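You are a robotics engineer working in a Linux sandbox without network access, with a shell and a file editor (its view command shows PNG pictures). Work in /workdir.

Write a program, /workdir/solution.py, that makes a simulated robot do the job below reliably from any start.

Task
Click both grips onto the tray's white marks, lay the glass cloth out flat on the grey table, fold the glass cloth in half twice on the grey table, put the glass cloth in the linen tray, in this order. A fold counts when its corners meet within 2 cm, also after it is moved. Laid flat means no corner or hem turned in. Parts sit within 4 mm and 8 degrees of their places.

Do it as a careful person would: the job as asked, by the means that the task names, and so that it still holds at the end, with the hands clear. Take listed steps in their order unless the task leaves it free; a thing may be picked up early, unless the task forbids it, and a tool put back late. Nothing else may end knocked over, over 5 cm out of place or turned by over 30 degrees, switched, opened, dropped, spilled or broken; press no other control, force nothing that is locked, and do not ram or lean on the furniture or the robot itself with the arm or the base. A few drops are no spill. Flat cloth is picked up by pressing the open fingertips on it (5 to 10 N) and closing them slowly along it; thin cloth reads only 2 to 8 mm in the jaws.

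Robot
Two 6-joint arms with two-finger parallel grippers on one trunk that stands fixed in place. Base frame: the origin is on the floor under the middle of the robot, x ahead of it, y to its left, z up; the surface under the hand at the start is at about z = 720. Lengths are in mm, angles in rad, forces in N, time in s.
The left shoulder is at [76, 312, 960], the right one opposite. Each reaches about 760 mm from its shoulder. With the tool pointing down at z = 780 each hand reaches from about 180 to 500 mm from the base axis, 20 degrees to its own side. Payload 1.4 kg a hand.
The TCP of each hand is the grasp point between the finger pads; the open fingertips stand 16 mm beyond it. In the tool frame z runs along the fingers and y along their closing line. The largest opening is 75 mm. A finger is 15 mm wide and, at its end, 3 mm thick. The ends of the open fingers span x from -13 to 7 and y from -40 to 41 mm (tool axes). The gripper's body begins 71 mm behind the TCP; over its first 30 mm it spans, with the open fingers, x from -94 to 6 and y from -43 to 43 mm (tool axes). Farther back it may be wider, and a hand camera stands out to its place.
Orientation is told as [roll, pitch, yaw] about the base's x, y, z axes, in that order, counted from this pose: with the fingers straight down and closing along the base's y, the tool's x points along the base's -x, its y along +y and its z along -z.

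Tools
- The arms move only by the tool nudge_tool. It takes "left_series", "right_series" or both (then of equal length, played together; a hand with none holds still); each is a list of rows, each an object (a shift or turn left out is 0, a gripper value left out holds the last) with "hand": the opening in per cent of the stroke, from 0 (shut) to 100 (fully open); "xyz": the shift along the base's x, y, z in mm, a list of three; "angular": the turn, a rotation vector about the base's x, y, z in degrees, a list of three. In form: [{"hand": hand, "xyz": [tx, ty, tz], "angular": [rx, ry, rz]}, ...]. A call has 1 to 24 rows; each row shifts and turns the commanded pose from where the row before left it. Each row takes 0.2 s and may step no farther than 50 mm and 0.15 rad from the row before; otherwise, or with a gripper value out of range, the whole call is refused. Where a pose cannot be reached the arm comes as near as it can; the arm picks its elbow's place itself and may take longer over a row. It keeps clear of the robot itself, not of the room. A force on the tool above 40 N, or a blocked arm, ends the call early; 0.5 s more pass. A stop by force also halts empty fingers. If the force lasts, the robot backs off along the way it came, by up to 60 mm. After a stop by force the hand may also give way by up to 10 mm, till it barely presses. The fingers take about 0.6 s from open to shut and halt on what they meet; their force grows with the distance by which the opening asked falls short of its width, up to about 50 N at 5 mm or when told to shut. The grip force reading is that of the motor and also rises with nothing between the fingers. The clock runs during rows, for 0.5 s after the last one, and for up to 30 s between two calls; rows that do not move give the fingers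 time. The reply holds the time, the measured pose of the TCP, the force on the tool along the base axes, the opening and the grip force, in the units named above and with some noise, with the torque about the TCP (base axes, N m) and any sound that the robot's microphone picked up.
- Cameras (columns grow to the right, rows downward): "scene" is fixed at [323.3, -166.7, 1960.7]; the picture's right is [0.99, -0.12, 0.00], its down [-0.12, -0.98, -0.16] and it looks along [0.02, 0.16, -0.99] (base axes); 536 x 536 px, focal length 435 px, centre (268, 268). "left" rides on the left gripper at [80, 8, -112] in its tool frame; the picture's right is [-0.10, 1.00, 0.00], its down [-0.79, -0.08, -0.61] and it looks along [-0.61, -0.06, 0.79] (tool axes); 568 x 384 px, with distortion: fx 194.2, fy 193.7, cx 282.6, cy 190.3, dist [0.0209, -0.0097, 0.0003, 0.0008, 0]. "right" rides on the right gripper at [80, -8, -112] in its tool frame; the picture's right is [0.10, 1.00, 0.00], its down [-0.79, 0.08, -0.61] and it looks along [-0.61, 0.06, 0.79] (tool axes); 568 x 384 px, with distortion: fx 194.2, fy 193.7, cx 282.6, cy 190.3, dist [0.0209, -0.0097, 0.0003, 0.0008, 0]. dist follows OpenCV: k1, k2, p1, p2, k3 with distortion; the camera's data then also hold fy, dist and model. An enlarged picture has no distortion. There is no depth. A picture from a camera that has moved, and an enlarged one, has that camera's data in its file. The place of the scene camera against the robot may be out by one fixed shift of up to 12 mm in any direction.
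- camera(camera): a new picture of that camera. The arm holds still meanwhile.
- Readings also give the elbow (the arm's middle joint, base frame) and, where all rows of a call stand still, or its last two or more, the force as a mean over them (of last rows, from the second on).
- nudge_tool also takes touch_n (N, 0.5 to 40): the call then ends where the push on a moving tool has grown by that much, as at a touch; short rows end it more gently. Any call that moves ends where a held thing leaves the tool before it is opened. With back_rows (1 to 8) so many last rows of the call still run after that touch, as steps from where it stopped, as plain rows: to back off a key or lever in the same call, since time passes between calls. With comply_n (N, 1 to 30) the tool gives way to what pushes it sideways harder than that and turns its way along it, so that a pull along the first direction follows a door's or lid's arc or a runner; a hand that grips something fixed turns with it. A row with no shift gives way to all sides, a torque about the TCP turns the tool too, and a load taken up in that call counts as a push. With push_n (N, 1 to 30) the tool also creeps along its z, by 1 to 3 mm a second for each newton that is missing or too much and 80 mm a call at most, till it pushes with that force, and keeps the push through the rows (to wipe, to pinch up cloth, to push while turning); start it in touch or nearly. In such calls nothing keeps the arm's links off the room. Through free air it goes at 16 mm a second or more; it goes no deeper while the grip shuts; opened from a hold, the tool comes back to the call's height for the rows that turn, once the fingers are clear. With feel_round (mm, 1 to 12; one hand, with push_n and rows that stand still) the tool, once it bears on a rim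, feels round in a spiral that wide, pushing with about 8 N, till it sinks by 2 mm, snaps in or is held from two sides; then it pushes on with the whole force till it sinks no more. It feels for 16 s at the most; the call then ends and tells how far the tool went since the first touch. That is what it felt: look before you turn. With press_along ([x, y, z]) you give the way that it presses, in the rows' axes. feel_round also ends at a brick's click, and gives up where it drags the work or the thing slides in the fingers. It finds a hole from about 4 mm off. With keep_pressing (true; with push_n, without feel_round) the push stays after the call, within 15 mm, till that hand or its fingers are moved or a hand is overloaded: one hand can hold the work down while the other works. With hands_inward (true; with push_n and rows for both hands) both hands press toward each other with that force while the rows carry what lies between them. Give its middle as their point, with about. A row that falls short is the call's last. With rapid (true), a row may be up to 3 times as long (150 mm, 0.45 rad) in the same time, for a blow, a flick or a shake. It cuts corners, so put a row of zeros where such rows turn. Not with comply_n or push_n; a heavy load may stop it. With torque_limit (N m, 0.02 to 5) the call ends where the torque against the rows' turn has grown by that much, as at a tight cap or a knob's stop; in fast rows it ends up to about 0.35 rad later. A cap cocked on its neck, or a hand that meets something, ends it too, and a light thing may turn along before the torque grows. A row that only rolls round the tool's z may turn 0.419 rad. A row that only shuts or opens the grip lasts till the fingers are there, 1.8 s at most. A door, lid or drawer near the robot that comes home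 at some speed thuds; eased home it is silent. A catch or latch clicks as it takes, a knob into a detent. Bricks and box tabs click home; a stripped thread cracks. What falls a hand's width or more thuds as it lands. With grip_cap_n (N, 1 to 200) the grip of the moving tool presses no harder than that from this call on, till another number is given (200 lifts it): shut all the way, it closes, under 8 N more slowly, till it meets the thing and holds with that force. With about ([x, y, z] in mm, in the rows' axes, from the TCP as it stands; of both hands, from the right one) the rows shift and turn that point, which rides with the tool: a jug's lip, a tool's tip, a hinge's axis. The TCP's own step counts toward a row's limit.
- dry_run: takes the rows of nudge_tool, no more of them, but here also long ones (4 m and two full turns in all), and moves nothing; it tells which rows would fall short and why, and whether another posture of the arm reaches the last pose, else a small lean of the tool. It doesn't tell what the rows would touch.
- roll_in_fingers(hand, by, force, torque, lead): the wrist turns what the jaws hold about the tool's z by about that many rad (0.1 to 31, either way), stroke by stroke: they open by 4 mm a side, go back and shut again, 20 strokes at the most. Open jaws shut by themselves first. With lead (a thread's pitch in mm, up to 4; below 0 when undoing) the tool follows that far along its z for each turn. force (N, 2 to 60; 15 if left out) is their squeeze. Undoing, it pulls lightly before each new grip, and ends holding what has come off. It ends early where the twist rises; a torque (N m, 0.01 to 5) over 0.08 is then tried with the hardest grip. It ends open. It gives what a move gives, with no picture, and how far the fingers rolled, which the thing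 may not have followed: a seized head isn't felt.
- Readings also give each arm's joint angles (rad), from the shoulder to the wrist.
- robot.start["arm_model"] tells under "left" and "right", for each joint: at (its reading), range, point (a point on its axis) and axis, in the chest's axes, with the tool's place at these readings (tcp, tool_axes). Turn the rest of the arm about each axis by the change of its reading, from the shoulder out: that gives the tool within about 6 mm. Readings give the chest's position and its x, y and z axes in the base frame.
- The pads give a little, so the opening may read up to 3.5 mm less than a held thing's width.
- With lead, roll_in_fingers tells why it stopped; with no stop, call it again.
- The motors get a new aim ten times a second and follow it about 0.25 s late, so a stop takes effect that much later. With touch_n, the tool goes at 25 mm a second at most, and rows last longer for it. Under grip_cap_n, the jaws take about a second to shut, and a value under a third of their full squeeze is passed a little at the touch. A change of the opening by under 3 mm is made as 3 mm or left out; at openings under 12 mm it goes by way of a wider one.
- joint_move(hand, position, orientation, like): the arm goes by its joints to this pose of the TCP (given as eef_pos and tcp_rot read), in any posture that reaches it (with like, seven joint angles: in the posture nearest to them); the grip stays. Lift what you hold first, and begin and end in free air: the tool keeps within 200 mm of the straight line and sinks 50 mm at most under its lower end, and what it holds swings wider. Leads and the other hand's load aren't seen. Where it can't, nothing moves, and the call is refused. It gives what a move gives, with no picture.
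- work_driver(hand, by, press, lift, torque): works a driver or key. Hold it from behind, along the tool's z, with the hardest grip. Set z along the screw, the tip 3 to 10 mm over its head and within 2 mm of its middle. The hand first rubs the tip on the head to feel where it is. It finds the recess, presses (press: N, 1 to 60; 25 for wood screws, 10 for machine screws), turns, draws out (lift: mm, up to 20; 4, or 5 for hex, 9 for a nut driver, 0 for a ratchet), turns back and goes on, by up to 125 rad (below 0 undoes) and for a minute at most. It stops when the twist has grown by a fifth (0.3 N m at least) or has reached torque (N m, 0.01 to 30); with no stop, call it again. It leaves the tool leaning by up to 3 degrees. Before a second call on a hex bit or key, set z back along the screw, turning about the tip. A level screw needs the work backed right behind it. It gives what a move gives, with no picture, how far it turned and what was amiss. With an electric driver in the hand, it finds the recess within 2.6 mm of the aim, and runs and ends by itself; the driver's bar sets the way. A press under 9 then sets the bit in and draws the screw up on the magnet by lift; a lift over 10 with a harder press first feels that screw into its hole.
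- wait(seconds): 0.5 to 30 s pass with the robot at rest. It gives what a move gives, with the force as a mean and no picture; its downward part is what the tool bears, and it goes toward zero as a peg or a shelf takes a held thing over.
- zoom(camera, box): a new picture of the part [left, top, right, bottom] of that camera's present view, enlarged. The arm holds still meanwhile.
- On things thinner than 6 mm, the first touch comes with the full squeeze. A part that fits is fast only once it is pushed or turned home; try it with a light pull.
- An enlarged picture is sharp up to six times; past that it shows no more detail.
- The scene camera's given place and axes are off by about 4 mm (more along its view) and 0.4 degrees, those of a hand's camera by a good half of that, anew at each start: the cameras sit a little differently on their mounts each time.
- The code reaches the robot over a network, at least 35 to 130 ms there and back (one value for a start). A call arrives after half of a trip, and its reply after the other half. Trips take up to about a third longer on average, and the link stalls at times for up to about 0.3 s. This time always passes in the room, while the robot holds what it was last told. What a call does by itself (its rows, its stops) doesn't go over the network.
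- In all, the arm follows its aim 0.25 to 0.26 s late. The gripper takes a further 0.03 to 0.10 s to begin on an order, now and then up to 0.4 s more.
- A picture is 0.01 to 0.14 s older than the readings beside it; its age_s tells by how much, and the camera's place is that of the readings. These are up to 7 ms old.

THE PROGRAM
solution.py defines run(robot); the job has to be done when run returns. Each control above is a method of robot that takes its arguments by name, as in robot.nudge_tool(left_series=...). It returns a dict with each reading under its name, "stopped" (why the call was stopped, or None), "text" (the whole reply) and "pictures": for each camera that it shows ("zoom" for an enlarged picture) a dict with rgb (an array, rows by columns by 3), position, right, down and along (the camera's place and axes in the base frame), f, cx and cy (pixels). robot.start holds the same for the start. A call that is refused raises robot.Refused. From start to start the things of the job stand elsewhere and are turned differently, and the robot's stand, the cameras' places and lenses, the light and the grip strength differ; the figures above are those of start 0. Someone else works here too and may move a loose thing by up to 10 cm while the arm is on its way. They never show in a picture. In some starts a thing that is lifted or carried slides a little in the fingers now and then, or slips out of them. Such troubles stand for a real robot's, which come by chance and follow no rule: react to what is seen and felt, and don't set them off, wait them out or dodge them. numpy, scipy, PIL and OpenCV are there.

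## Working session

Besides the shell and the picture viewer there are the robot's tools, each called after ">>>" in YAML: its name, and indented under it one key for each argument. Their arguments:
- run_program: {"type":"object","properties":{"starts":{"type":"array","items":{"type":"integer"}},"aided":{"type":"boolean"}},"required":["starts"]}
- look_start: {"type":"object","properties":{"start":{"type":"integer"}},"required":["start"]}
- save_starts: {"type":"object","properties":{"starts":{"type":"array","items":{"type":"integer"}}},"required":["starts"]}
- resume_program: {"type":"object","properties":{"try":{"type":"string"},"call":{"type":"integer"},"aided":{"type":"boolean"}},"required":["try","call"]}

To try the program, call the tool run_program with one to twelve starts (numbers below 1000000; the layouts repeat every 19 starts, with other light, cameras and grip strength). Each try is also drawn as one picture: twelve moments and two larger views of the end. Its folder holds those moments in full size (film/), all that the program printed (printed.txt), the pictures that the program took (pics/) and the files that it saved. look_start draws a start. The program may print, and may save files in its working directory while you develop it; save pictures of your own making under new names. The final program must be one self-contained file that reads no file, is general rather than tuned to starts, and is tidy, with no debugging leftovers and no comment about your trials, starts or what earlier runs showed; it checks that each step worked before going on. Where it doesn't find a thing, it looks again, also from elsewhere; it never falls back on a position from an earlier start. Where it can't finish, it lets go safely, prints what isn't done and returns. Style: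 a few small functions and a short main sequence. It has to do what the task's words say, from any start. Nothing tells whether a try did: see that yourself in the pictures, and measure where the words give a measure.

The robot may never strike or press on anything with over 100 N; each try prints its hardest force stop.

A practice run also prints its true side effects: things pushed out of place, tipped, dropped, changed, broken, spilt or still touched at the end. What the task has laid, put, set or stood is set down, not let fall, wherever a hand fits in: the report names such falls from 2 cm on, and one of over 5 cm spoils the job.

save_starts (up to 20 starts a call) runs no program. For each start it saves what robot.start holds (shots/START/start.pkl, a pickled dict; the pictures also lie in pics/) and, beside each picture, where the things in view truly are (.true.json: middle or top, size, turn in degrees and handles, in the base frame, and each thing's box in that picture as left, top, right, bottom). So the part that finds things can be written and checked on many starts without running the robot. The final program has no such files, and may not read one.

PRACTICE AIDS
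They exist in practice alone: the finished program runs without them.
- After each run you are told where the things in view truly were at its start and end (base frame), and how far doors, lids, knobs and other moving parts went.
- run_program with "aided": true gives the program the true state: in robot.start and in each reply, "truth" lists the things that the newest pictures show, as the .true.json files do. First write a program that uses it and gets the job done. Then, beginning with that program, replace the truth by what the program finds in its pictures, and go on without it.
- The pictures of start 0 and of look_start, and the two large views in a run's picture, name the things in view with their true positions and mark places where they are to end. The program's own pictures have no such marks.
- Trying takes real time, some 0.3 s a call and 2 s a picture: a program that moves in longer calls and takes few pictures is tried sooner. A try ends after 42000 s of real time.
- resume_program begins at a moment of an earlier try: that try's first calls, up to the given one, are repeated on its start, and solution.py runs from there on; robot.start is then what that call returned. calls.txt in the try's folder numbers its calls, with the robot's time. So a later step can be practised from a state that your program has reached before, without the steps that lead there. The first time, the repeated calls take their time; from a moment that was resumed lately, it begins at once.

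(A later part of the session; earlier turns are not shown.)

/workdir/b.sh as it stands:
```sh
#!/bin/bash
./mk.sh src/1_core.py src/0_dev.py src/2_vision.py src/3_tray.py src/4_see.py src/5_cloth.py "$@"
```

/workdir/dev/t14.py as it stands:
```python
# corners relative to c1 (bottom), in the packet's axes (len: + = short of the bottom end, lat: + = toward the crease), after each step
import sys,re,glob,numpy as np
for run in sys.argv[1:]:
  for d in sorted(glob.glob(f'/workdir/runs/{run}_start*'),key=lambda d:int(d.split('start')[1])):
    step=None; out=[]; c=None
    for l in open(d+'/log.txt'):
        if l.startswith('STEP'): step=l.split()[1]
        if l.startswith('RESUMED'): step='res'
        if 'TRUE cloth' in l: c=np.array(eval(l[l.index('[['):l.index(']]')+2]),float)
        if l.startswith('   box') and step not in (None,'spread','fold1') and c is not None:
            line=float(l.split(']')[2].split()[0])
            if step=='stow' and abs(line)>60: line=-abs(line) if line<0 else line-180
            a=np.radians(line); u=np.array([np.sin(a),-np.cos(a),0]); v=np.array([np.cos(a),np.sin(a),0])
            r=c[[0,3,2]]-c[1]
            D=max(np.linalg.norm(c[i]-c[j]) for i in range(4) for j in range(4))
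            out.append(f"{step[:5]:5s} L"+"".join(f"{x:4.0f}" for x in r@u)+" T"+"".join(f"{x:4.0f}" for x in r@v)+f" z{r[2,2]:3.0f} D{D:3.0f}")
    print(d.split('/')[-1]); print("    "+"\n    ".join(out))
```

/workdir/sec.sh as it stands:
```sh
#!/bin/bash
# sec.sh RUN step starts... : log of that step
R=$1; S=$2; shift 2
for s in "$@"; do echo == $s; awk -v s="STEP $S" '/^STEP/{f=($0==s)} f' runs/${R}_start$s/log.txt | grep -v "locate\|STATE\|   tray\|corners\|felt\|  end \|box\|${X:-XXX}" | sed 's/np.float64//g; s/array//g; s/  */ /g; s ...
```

```bash
cd /workdir && ls && ./b.sh src/6_main.py && wc -l solution.py && grep -n "def shift_to_stripe" -A45 src/5_cloth.py
```

```text
__pycache__
b.sh
cl.sh
dev
final_v1.py
gl.sh
kin_test.py
l.sh
lg.sh
m.png
m1.png
m2.sh
mk.sh
mm.sh
mont.py
nog.sh
pics
pk.py
pp.py
r1.sh
r3.sh
rc.py
rep.sh
runs
s.sh
sec.sh
sh.sh
shots
sl.sh
solution.py
src
src_old10
src_old11
src_old12
src_old13
src_old14
src_old15
src_old16
src_old17
src_old18
src_old19
src_old20
src_old4
src_old5
src_old6
src_old7
src_old8
src_old9
st.py
start0
strip.py
sub.py
v.sh
v1.png
v2.pkl
v2.png
v2.txt
v2b.pkl
v2b.png
wl.sh
x2.sh
x3.sh
x4.py
x5.py
built
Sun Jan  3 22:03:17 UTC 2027
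1655 solution.py
350:def shift_to_stripe(rig, goals, line):
351-    """Stand the right fingertips on the strip; gives the shift that brings them just onto its middle stripe."""
352-    bear_down(rig, goals, 12)
353-    place = rig.pose("right").pos
354-    border = stripe_border(rig.glance("right"), place, line, level=CLOTH_LEVEL)
355-    lift_off(rig, ["right"])
356-    print("   aside", (border - place) @ heading(line) + 3)  # DEV
357-    return ((border - place) @ heading(line) + 3) * heading(line)
358-
359-
360-def second_fold(rig, cloth, tray):
361-    """Sweep up both layers of the strip's right end, and roll it over onto the left one."""
362-    start, way = at(end_of(rig, cloth, "right"), TOUCH), heading(cloth.line + 90)
363-
364-    def over(forward, height, tilt=0.0):
365-        return {"right": holding(rig, "right", start + forward * way + height * UP, tilted(facing(cloth.line, 15), -way, tilt), -way)}
366-
367-    approach(rig, cloth, over(15.5, 1, 2.4), 52)
368-    start += shift_to_stripe(rig, over(15.5, 1, 2.4), cloth.line)
369-    pinch(rig, over(15.5, 1, 2.4))
370-    check_hold(rig, ["right"], layers=2)
371-    end = end_of(rig, cloth, "left")
372-    view = rig.look(end, 120)
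373-    rig.move(through(over(70, 70), over(160, 140), over(LONG / 2, 175)), step=20)
374-    lay_on_end(rig, tray, view, end, cloth.line)
375-    park(rig, ["right"])
376-
377-
378-def lay_on_end(rig, tray, view, end, line):
379-    """Lay the hem in the right hand on the strip's other end, steering by how that hand sees what a scene picture showed."""
380-    way, upright, outline = heading(line + 90), facing(line, 15), green_outline(view, grid(end, (110, 55)))
381-    place = at(stripe_border(view, end - 39 * way, line, 35), TOUCH) + STRIPE / 2 * heading(line)
382-    rot = holding(rig, "right", place + 22 * way + 50 * UP, upright, -way).rot
383-    place -= 37 * at((rot - upright)[:, 2], 0)  # the hem hangs the way that the fingers point
384-
385-    def over(forward, height):
386-        return {"right": Pose(place + forward * way + height * UP, rot)}
387-
388-    def sight_end():
389-        with suppress(Trouble):
390-            rig.locate("right", lambda _: outline, greenness, least=140)
391-        print("   rel", (rig.pose("right").pos - place) @ np.c_[heading(line), way, UP])  # DEV
392-
393-    rig.move(through(over(-114, 125), over(-64, 80)), step=15)
394-    rig.calibration = rig.calibration.loosened("right", Calibration.SWUNG)
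395-    with suppress(Trouble):
```

>>> run_program:
  starts: [156,147,166,167,168,169,170,171,172,173,174,175]
  aided: true

```text
start 156: the program ran to its end; ended at 575 s after 548 calls; force stops 0; side effects: none; picture: runs/198_start156/film.png
truly, at the start (base frame, mm): linen tray middle [390.0, 259.0, 740.0], turned -89.0 degrees; tray grip middle [339.0, 278.0, 736.0], turned -89.0 degrees; tray grip middle [440.0, 240.0, 736.0], turned -89.0 degrees; glass cloth middle [439.0, -268.0, 738.0], its own corners [[384.0, -154.0, 721.0], [526.0, -178.0, 721.0], [432.0, -300.0, 743.0], [275.0, -360.0, 722.0]], 30% lying open; grey table top [547.0, -61.0, 720.0], turned -90.0 degrees; linen tray top [390.0, 259.0, 725.0], turned 1.0 degrees
truly, at the end (base frame, mm): linen tray middle [398.0, 267.0, 740.0], turned -87.0 degrees; tray grip middle [236.0, 257.0, 759.0], turned -87.0 degrees; tray grip middle [561.0, 276.0, 759.0], turned -87.0 degrees; glass cloth middle [418.0, 258.0, 728.0], its own corners [[534.0, 344.0, 728.0], [531.0, 336.0, 726.0], [532.0, 341.0, 731.0], [535.0, 343.0, 729.0]], 26% lying open; grey table top [547.0, -61.0, 720.0], turned -90.0 degrees; linen tray top [398.0, 267.0, 725.0], turned 3.0 degrees

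start 147: the program ran to its end; ended at 493 s after 492 calls; force stops 0; side effects: none; picture: runs/198_start147/film.png
truly, at the start (base frame, mm): linen tray middle [449.0, 234.0, 740.0], turned -84.0 degrees; tray grip middle [398.0, 249.0, 736.0], turned -84.0 degrees; tray grip middle [501.0, 220.0, 736.0], turned -84.0 degrees; glass cloth middle [489.0, -268.0, 738.0], its own corners [[434.0, -154.0, 721.0], [576.0, -178.0, 721.0], [482.0, -300.0, 743.0], [325.0, -360.0, 722.0]], 30% lying open; grey table top [597.0, -61.0, 720.0], turned -90.0 degrees; linen tray top [449.0, 234.0, 725.0], turned 6.0 degrees
truly, at the end (base frame, mm): linen tray middle [458.0, 243.0, 740.0], turned -81.0 degrees; tray grip middle [297.0, 218.0, 759.0], turned -81.0 degrees; tray grip middle [619.0, 267.0, 759.0], turned -81.0 degrees; glass cloth middle [464.0, 247.0, 728.0], its own corners [[573.0, 342.0, 727.0], [572.0, 337.0, 726.0], [572.0, 336.0, 731.0], [574.0, 338.0, 729.0]], 26% lying open; grey table top [597.0, -61.0, 720.0], turned -90.0 degrees; linen tray top [458.0, 243.0, 725.0], turned 9.0 degrees

start 166: the program ran to its end; ended at 488 s after 509 calls; force stops 0; side effects: none; picture: runs/198_start166/film.png
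truly, at the start (base frame, mm): linen tray middle [449.0, 234.0, 740.0], turned -84.0 degrees; tray grip middle [398.0, 249.0, 736.0], turned -84.0 degrees; tray grip middle [501.0, 220.0, 736.0], turned -84.0 degrees; glass cloth middle [489.0, -268.0, 738.0], its own corners [[434.0, -154.0, 721.0], [576.0, -178.0, 721.0], [482.0, -300.0, 743.0], [325.0, -360.0, 722.0]], 30% lying open; grey table top [597.0, -61.0, 720.0], turned -90.0 degrees; linen tray top [449.0, 234.0, 725.0], turned 6.0 degrees
truly, at the end (base frame, mm): linen tray middle [456.0, 240.0, 740.0], turned -82.0 degrees; tray grip middle [295.0, 217.0, 759.0], turned -82.0 degrees; tray grip middle [618.0, 263.0, 759.0], turned -82.0 degrees; glass cloth middle [458.0, 242.0, 728.0], its own corners [[570.0, 335.0, 727.0], [567.0, 325.0, 726.0], [567.0, 333.0, 731.0], [569.0, 335.0, 729.0]], 26% lying open; grey table top [597.0, -61.0, 720.0], turned -90.0 degrees; linen tray top [456.0, 240.0, 725.0], turned 8.0 degrees

start 167: the program ran to its end; ended at 508 s after 520 calls; force stops 0; side effects: none; picture: runs/198_start167/film.png
truly, at the start (base frame, mm): linen tray middle [442.0, 255.0, 740.0], turned -89.0 degrees; tray grip middle [392.0, 273.0, 736.0], turned -89.0 degrees; tray grip middle [493.0, 236.0, 736.0], turned -89.0 degrees; glass cloth middle [489.0, -268.0, 738.0], its own corners [[434.0, -154.0, 721.0], [576.0, -178.0, 721.0], [482.0, -300.0, 743.0], [325.0, -360.0, 722.0]], 30% lying open; grey table top [597.0, -61.0, 720.0], turned -90.0 degrees; linen tray top [442.0, 255.0, 725.0], turned 1.0 degrees
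truly, at the end (base frame, mm): linen tray middle [450.0, 260.0, 740.0], turned -88.0 degrees; tray grip middle [287.0, 256.0, 759.0], turned -88.0 degrees; tray grip middle [612.0, 265.0, 759.0], turned -89.0 degrees; glass cloth middle [456.0, 252.0, 728.0], its own corners [[574.0, 336.0, 728.0], [569.0, 332.0, 726.0], [576.0, 331.0, 735.0], [578.0, 332.0, 728.0]], 27% lying open; grey table top [597.0, -61.0, 720.0], turned -90.0 degrees; linen tray top [450.0, 260.0, 725.0], turned 2.0 degrees

start 168: the program ran to its end; ended at 575 s after 558 calls; force stops 0; side effects: none; picture: runs/198_start168/film.png
truly, at the start (base frame, mm): linen tray middle [400.0, 364.0, 740.0], turned -94.0 degrees; tray grip middle [352.0, 388.0, 736.0], turned -94.0 degrees; tray grip middle [448.0, 340.0, 736.0], turned -94.0 degrees; glass cloth middle [439.0, -168.0, 738.0], its own corners [[384.0, -54.0, 721.0], [526.0, -78.0, 721.0], [432.0, -200.0, 743.0], [275.0, -260.0, 722.0]], 30% lying open; grey table top [547.0, 39.0, 720.0], turned -90.0 degrees; linen tray top [400.0, 364.0, 725.0], turned -4.0 degrees
truly, at the end (base frame, mm): linen tray middle [410.0, 373.0, 740.0], turned -91.0 degrees; tray grip middle [247.0, 377.0, 759.0], turned -91.0 degrees; tray grip middle [573.0, 369.0, 759.0], turned -91.0 degrees; glass cloth middle [429.0, 373.0, 728.0], its own corners [[545.0, 453.0, 727.0], [544.0, 447.0, 726.0], [544.0, 450.0, 731.0], [548.0, 454.0, 729.0]], 26% lying open; grey table top [547.0, 39.0, 720.0], turned -90.0 degrees; linen tray top [410.0, 373.0, 725.0], turned -1.0 degrees

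start 169: the program ran to its end; ended at 499 s after 520 calls; force stops 0; side effects: none; picture: runs/198_start169/film.png
truly, at the start (base frame, mm): linen tray middle [397.0, 372.0, 740.0], turned -91.0 degrees; tray grip middle [348.0, 393.0, 736.0], turned -91.0 degrees; tray grip middle [447.0, 351.0, 736.0], turned -91.0 degrees; glass cloth middle [439.0, -168.0, 738.0], its own corners [[384.0, -54.0, 721.0], [526.0, -78.0, 721.0], [432.0, -200.0, 743.0], [275.0, -260.0, 722.0]], 30% lying open; grey table top [547.0, 39.0, 720.0], turned -90.0 degrees; linen tray top [397.0, 372.0, 725.0], turned -1.0 degrees
truly, at the end (base frame, mm): linen tray middle [401.0, 382.0, 740.0], turned -91.0 degrees; tray grip middle [238.0, 383.0, 759.0], turned -90.0 degrees; tray grip middle [564.0, 380.0, 759.0], turned -90.0 degrees; glass cloth middle [391.0, 380.0, 736.0], its own corners [[535.0, 448.0, 726.0], [309.0, 415.0, 730.0], [531.0, 454.0, 730.0], [532.0, 458.0, 726.0]], 25% lying open; grey table top [547.0, 39.0, 720.0], turned -90.0 degrees; linen tray top [401.0, 382.0, 725.0], turned -1.0 degrees
FAILED folding the cloth and putting it in the tray Traceback (most recent call last):
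  File "solution.py", line 1637, in attempt
    return step(rig, *args) or True
           ~~~~^^^^^^^^^^^^
  File "solution.py", line 1631, in fold_and_stow
    raise Trouble("it is in the tray, but its folds have slipped")
<run_path>.Trouble: it is in the tray, but its folds have slipped

start 170: the program ran to its end; ended at 508 s after 508 calls; force stops 0; side effects: none; picture: runs/198_start170/film.png
truly, at the start (base frame, mm): linen tray middle [442.0, 273.0, 740.0], turned -90.0 degrees; tray grip middle [392.0, 293.0, 736.0], turned -90.0 degrees; tray grip middle [492.0, 253.0, 736.0], turned -90.0 degrees; glass cloth middle [489.0, -268.0, 738.0], its own corners [[434.0, -154.0, 721.0], [576.0, -178.0, 721.0], [482.0, -300.0, 743.0], [325.0, -360.0, 722.0]], 30% lying open; grey table top [597.0, -61.0, 720.0], turned -90.0 degrees; linen tray top [442.0, 273.0, 725.0], turned 0.0 degrees
truly, at the end (base frame, mm): linen tray middle [457.0, 282.0, 740.0], turned -87.0 degrees; tray grip middle [294.0, 274.0, 759.0], turned -87.0 degrees; tray grip middle [620.0, 290.0, 759.0], turned -87.0 degrees; glass cloth middle [470.0, 282.0, 728.0], its own corners [[587.0, 367.0, 728.0], [587.0, 361.0, 726.0], [584.0, 360.0, 736.0], [588.0, 364.0, 729.0]], 26% lying open; grey table top [597.0, -61.0, 720.0], turned -90.0 degrees; linen tray top [457.0, 282.0, 725.0], turned 3.0 degrees

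start 171: the program ran to its end; ended at 495 s after 492 calls; force stops 0; side effects: none; picture: runs/198_start171/film.png
truly, at the start (base frame, mm): linen tray middle [442.0, 261.0, 740.0], turned -90.0 degrees; tray grip middle [393.0, 281.0, 736.0], turned -90.0 degrees; tray grip middle [492.0, 241.0, 736.0], turned -90.0 degrees; glass cloth middle [489.0, -268.0, 738.0], its own corners [[434.0, -154.0, 721.0], [576.0, -178.0, 721.0], [482.0, -300.0, 743.0], [325.0, -360.0, 722.0]], 30% lying open; grey table top [597.0, -61.0, 720.0], turned -90.0 degrees; linen tray top [442.0, 261.0, 725.0], turned 0.0 degrees
truly, at the end (base frame, mm): linen tray middle [449.0, 266.0, 740.0], turned -87.0 degrees; tray grip middle [286.0, 257.0, 759.0], turned -87.0 degrees; tray grip middle [612.0, 275.0, 759.0], turned -87.0 degrees; glass cloth middle [481.0, 264.0, 728.0], its own corners [[599.0, 351.0, 728.0], [597.0, 342.0, 726.0], [594.0, 348.0, 731.0], [597.0, 351.0, 729.0]], 26% lying open; grey table top [597.0, -61.0, 720.0], turned -90.0 degrees; linen tray top [449.0, 266.0, 725.0], turned 3.0 degrees

start 172: the program ran to its end; ended at 520 s after 503 calls; force stops 0; side effects: none; picture: runs/198_start172/film.png
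truly, at the start (base frame, mm): linen tray middle [440.0, 248.0, 740.0], turned -91.0 degrees; tray grip middle [391.0, 270.0, 736.0], turned -91.0 degrees; tray grip middle [490.0, 227.0, 736.0], turned -91.0 degrees; glass cloth middle [489.0, -268.0, 738.0], its own corners [[434.0, -154.0, 721.0], [576.0, -178.0, 721.0], [482.0, -300.0, 743.0], [325.0, -360.0, 722.0]], 30% lying open; grey table top [597.0, -61.0, 720.0], turned -90.0 degrees; linen tray top [440.0, 248.0, 725.0], turned -1.0 degrees
truly, at the end (base frame, mm): linen tray middle [443.0, 253.0, 740.0], turned -91.0 degrees; tray grip middle [280.0, 254.0, 759.0], turned -91.0 degrees; tray grip middle [606.0, 251.0, 759.0], turned -91.0 degrees; glass cloth middle [466.0, 243.0, 728.0], its own corners [[589.0, 318.0, 728.0], [585.0, 313.0, 726.0], [585.0, 320.0, 731.0], [589.0, 322.0, 729.0]], 26% lying open; grey table top [597.0, -61.0, 720.0], turned -90.0 degrees; linen tray top [443.0, 253.0, 725.0], turned -1.0 degrees

start 173: the program ran to its end; ended at 543 s after 543 calls; force stops 0; side effects: none; picture: runs/198_start173/film.png
truly, at the start (base frame, mm): linen tray middle [405.0, 291.0, 740.0], turned -80.0 degrees; tray grip middle [352.0, 303.0, 736.0], turned -80.0 degrees; tray grip middle [457.0, 280.0, 736.0], turned -80.0 degrees; glass cloth middle [439.0, -218.0, 738.0], its own corners [[384.0, -104.0, 721.0], [526.0, -128.0, 721.0], [432.0, -250.0, 743.0], [275.0, -310.0, 722.0]], 30% lying open; grey table top [547.0, -11.0, 720.0], turned -90.0 degrees; linen tray top [405.0, 291.0, 725.0], turned 10.0 degrees
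truly, at the end (base frame, mm): linen tray middle [415.0, 300.0, 740.0], turned -78.0 degrees; tray grip middle [255.0, 266.0, 759.0], turned -78.0 degrees; tray grip middle [574.0, 334.0, 759.0], turned -79.0 degrees; glass cloth middle [422.0, 297.0, 728.0], its own corners [[526.0, 399.0, 727.0], [525.0, 394.0, 726.0], [523.0, 394.0, 731.0], [526.0, 396.0, 729.0]], 26% lying open; grey table top [547.0, -11.0, 720.0], turned -90.0 degrees; linen tray top [415.0, 300.0, 725.0], turned 12.0 degrees

start 174: the program ran to its end; ended at 495 s after 485 calls; force stops 0; side effects: none; picture: runs/198_start174/film.png
truly, at the start (base frame, mm): linen tray middle [454.0, 299.0, 740.0], turned -93.0 degrees; tray grip middle [405.0, 321.0, 736.0], turned -93.0 degrees; tray grip middle [503.0, 276.0, 736.0], turned -93.0 degrees; glass cloth middle [489.0, -218.0, 738.0], its own corners [[434.0, -104.0, 721.0], [576.0, -128.0, 721.0], [482.0, -250.0, 743.0], [325.0, -310.0, 722.0]], 30% lying open; grey table top [597.0, -11.0, 720.0], turned -90.0 degrees; linen tray top [454.0, 299.0, 725.0], turned -3.0 degrees
truly, at the end (base frame, mm): linen tray middle [463.0, 308.0, 740.0], turned -91.0 degrees; tray grip middle [300.0, 310.0, 759.0], turned -90.0 degrees; tray grip middle [626.0, 306.0, 759.0], turned -90.0 degrees; glass cloth middle [471.0, 303.0, 728.0], its own corners [[598.0, 374.0, 728.0], [594.0, 370.0, 726.0], [595.0, 368.0, 731.0], [598.0, 371.0, 729.0]], 26% lying open; grey table top [597.0, -11.0, 720.0], turned -90.0 degrees; linen tray top [463.0, 308.0, 725.0], turned -1.0 degrees

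start 175: the program ran to its end; ended at 550 s after 561 calls; force stops 0; side effects: none; picture: runs/198_start175/film.png
truly, at the start (base frame, mm): linen tray middle [390.0, 259.0, 740.0], turned -89.0 degrees; tray grip middle [339.0, 278.0, 736.0], turned -89.0 degrees; tray grip middle [440.0, 240.0, 736.0], turned -89.0 degrees; glass cloth middle [439.0, -268.0, 738.0], its own corners [[384.0, -154.0, 721.0], [526.0, -178.0, 721.0], [432.0, -300.0, 743.0], [275.0, -360.0, 722.0]], 30% lying open; grey table top [547.0, -61.0, 720.0], turned -90.0 degrees; linen tray top [390.0, 259.0, 725.0], turned 1.0 degrees
truly, at the end (base frame, mm): linen tray middle [403.0, 268.0, 740.0], turned -85.0 degrees; tray grip middle [241.0, 255.0, 759.0], turned -85.0 degrees; tray grip middle [566.0, 282.0, 759.0], turned -85.0 degrees; glass cloth middle [429.0, 264.0, 728.0], its own corners [[545.0, 352.0, 728.0], [546.0, 347.0, 726.0], [540.0, 348.0, 735.0], [545.0, 350.0, 729.0]], 26% lying open; grey table top [547.0, -61.0, 720.0], turned -90.0 degrees; linen tray top [403.0, 268.0, 725.0], turned 5.0 degrees
```

```bash
cd /workdir; python3 dev/u23.py 198; python3 dev/t14.py 198; W=220 ./sec.sh 198 stow 169 170 | head -80; W=220 ./sec.sh 198 slide 169 170 | head -60
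```

```text
  0.7 198_start174 px 29 drift 2.8 rolled   8 max 7  T3   5 T2   5
  1.4 198_start167 px 32 drift 1.9 rolled  64 max 11  T3   6 T2   3
  1.8 198_start168 px 31 drift 3.4 rolled  82 max 9  T3   1 T2  -2
  3.0 198_start156 px 30 drift 3.8 rolled  68 max 9  T3   3 T2  -2
  3.4 198_start166 px 30 drift 3.0 rolled   9 max 11  T3   3 T2  -1
  3.4 198_start172 px 30 drift 1.2 rolled  12 max 10  T3   0 T2  -2
  3.4 198_start173 px 30 drift 1.9 rolled  17 max 7  T3   7 T2   5
  4.4 198_start170 px 30 drift 2.6 rolled   8 max 11  T3   6 T2  -1
  4.6 198_start147 px 29 drift 2.1 rolled  16 max 7  T3   7 T2   5
  4.8 198_start171 px 30 drift 3.0 rolled  25 max 10  T3   4 T2   3
  5.0 198_start175 px 28 drift 1.9 rolled   7 max 11  T3   6 T2   3
 10.3 198_start169 px 35 drift 1.8 rolled  22 max 228  T3  -8 T2  -9
198_start147
    fold2 L  -5  -1  -0 T  -6  -0   5 z  6 D 13
    uncur L  -5  -5  -3 T  -6   1   5 z  5 D 12
    slide L  -4  -6  -6 T  -6   1   5 z  2 D 12
    stow  L  -2  -2  -0 T  -4  -1   1 z  5 D  7
198_start156
    fold2 L  -4  45  56 T  -8  -1   4 z  8 D 61
    unrol L  -3  -8  -4 T  -8  -5  -2 z  9 D 10
    uncur L  -4 -11 -12 T  -8  -4  -1 z  4 D 13
    slide L  -4 -10 -11 T  -8  -4  -2 z  0 D 11
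    stow  L  -4  -4  -2 T  -8  -8  -6 z  5 D  9
198_start166
    fold2 L  -6  -5  -3 T  -9  -6  -0 z  5 D 11
    uncur L  -7  -9 -11 T  -9  -6  -1 z  3 D 12
    slide L  -6 -10 -11 T  -9  -6  -2 z -1 D 12
    stow  L  -5  -4  -2 T -10 -10  -9 z  4 D 11
198_start167
    fold2 L  -5  32  52 T  -5   5   9 z 11 D 59
    unrol L  -4 -13 -10 T  -5   2   6 z 12 D 17
    uncur L  -8 -17 -17 T  -5   1   3 z  8 D 19
    slide L  -8 -16 -18 T  -5   1   3 z  4 D 19
    stow  L  -6 -10  -7 T  -4  -1   1 z  9 D 11
198_start168
    fold2 L  -5  21  53 T  -8  -7  -0 z  8 D 59
    unrol L  -4 -10  -7 T  -8  -7   0 z  5 D 12
    uncur L  -4 -12 -11 T  -8  -6  -1 z  3 D 14
    slide L  -5 -10 -12 T  -7  -5  -1 z  1 D 12
    stow  L  -1  -5  -0 T  -6  -9  -4 z  5 D 10
198_start169
    fold2 L  -4  -3   1 T  -8 -15  -8 z  5 D 15
    uncur L  -4  -4  -1 T  -8 -16  -9 z  4 D 16
    slide L  -4  -3  -7 T  -7 -13  -7 z  8 D 13
    stow  L-225-221-222 T -38 -48 -43 z  0 D228
198_start170
    fold2 L  -3  -6  -1 T -10  -4  -0 z  5 D 11
    uncur L  -2  -7   0 T -10  -4  -1 z 12 D 14
    slide L  -3  -6  -6 T -10  -4  -1 z 12 D 15
    stow  L   1  -1   4 T  -8  -5  -2 z 11 D 12
198_start171
    fold2 L  -6  -4  -1 T  -8  -3   3 z  5 D 12
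    uncur L  -6  -5  -7 T  -7  -3   3 z  4 D 10
    slide L  -5  -6  -7 T  -7  -3   3 z  0 D 10
    stow  L  -3  -1   2 T  -9 -10  -7 z  5 D 10
198_start172
    fold2 L  -5  -8  -4 T  -6  -7   2 z  5 D 11
    uncur L  -6  -9  -4 T  -6  -6  -2 z  5 D 11
    slide L  -5 -11  -7 T  -5  -5  -3 z  3 D 12
    stow  L  -4  -4   0 T  -4 -10  -8 z  5 D 11
198_start173
    fold2 L  -5  -2   2 T  -7  -1   3 z  6 D 13
    uncur L  -6  -6  -7 T  -7   0   5 z  5 D 13
    slide L  -5  -6  -7 T  -8  -1   3 z  4 D 12
    stow  L  -1   0   3 T  -7  -4  -2 z  5 D  8
198_start174
    fold2 L  -6  -7  -2 T  -6  -1   6 z  6 D 13
    uncur L  -7  -7  -4 T  -6  -1   5 z  6 D 12
    slide L  -6  -7  -6 T  -6  -1   5 z  4 D 12
    stow  L  -5  -4  -2 T  -4  -2   1 z  5 D  7
198_start175
    fold2 L  -4  -4  -1 T  -5  -1   5 z  5 D 11
    uncur L  -6  -7  -3 T  -6   0   3 z  6 D 11
    slide L  -5  -6  -6 T  -6  -1   2 z  7 D 11
    stow  L   0   1   6 T  -5  -4  -3 z  9 D 11
== 169
STEP stow
 lean 25
 LOOSE 192 226
 peek under [[337, 517, 726]] c0 [271 548 700] 0-3 [ 6 0 -3] 1-2 [ 7 -7 -8] 0-1 [-7 4 -3] 3-2 [-6 -3 -8]
 peek up [[339, 515, 762]] c0 [276 555 723] 0-3 [5 0 1] 1-2 [ 4 -8 -30] 0-1 [-1 11 21] 3-2 [ -2 3 -10]
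 peek shut 3.8 [[336, 533, 742]] c0 [283 555 725] 0-3 [ 5 -1 -2] 1-2 [ 1 -7 -30] 0-1 [ 7 9 19] 3-2 [ 3 3 -9]
 holding left [ 497.8 377.6 1036.5] -7 -15
 holding left [481.8 377.9 986.5] 0 -15
 peek hang [[484, 379, 992]] c0 [456 428 995] 0-3 [21 5 1] 1-2 [ 79 12 -254] 0-1 [-53 14 257] 3-2 [ 5 21 2]
 holding left [479.8 377.9 967.5] 0 -15
 holding left [512.8 377.3 953.5] 0 -10
 holding left [557.8 376.5 938.5] 0 -10
 holding left [607.8 375.6 916.5] -7 -5
 holding left [647.8 374.9 876.5] -7 -10
 holding left [677.8 374.3 831.5] -21 -20
 holding left [702.8 373.9 786.5] -28 -15
 holding left [710.8 373.7 759.5] -28 -20
 peek low [[714, 374, 766]] c0 [707 427 774] 0-3 [17 -5 0] 1-2 [-135 -12 -26] 0-1 [168 17 44] 3-2 [16 10 18]
 holding left [717.8 373.6 759.5] -28 -25
 holding left [723.8 373.5 759.5] -35 -10
 holding left [745.8 373.1 759.5] -42 -10
 holding left [748.8 373. 786.5] -42 -15
 holding left [740.8 373.2 831.5] -42 -10
 T [[765, 440, 726], [539, 410, 730], [762, 445, 730], [762, 450, 726]] 0.25 775.0  [228. 225.7 6.4 10.4 7.1 226.6] {}
 rolled 38.0
Not done: folding the cloth and putting it in the tray (it is in the tray, but its folds have slipped).
== 170
STEP stow
 lean 10
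 peek under [[339, 410, 727]] c0 [265 444 713] 0-3 [-6 -3 1] 1-2 [ 1 -6 -12] 0-1 [-10 3 0] 3-2 [ -3 0 -13]
 peek up [[340, 410, 763]] c0 [267 446 731] 0-3 [-6 -4 -4] 1-2 [ 1 2 -21] 0-1 [-8 3 8] 3-2 [-1 9 -9]
 peek shut 4.0 [[335, 427, 743]] c0 [269 446 737] 0-3 [-7 0 -8] 1-2 [ -2 9 -34] 0-1 [-8 1 11] 3-2 [ -3 10 -15]
 peek hang [[473, 288, 986]] c0 [430 343 976] 0-3 [ 4 2 -6] 1-2 [62 45 22] 0-1 [-55 -16 -17] 3-2 [ 3 27 11]
 holding left [669.6 284.1 831.5] -14 0
 holding left [694.6 283.9 786.5] -21 0
 holding left [702.6 283.9 759.5] -21 0
 peek low [[699, 289, 762]] c0 [704 371 773] 0-3 [24 6 9] 1-2 [43 5 13] 0-1 [-8 8 2] 3-2 [11 7 6]
 holding left [709.6 283.8 759.5] -21 0
 holding left [715.6 283.8 759.5] -28 0
 holding left [737.6 283.6 759.5] -35 0
 holding left [740.6 283.6 786.5] -35 0
 holding left [732.6 283.7 831.5] -35 0
 T [[759, 373, 728], [759, 365, 726], [755, 367, 737], [760, 370, 729]] 0.26 739.0  [ 8.2 11.9 9.9 3.3 11.5 5.9] {}
 rolled 7.0
== 169
STEP slide
 miss [7.7 9.7 0. ]
 seen [7.7 7. 0. ]
 miss [5. 6.1 0. ]
 seen [5. 4. 0.]
 miss [0.3 2.4 0. ]
 seen [0.3 0. 0. ]
 peek slid [[345, 481, 735]] c0 [271 548 701] 0-3 [ 6 0 -2] 1-2 [ 7 -7 -8] 0-1 [-7 4 -2] 3-2 [-6 -3 -8]
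 T [[271, 548, 700], [278, 544, 703], [271, 551, 711], [265, 547, 703]] 0.26 733.0  [ 8.6 12.7 10.8 6.8 11.4 13.3] {}
 rolled 23.0
== 170
STEP slide
 miss [3.9 7.7 0. ]
 seen [ 3.9 12. 0. ]
 miss [ 3. -2.4 0. ]
 seen [3. 2. 0.]
 peek slid [[342, 374, 735]] c0 [265 445 716] 0-3 [-6 -4 1] 1-2 [ 1 -4 -13] 0-1 [-10 3 1] 3-2 [ -3 3 -13]
 T [[265, 444, 713], [275, 441, 713], [274, 447, 725], [271, 447, 712]] 0.26 735.0  [10.4 13.5 13.3 6.8 15.3 7.3] {}
 rolled 4.0
```

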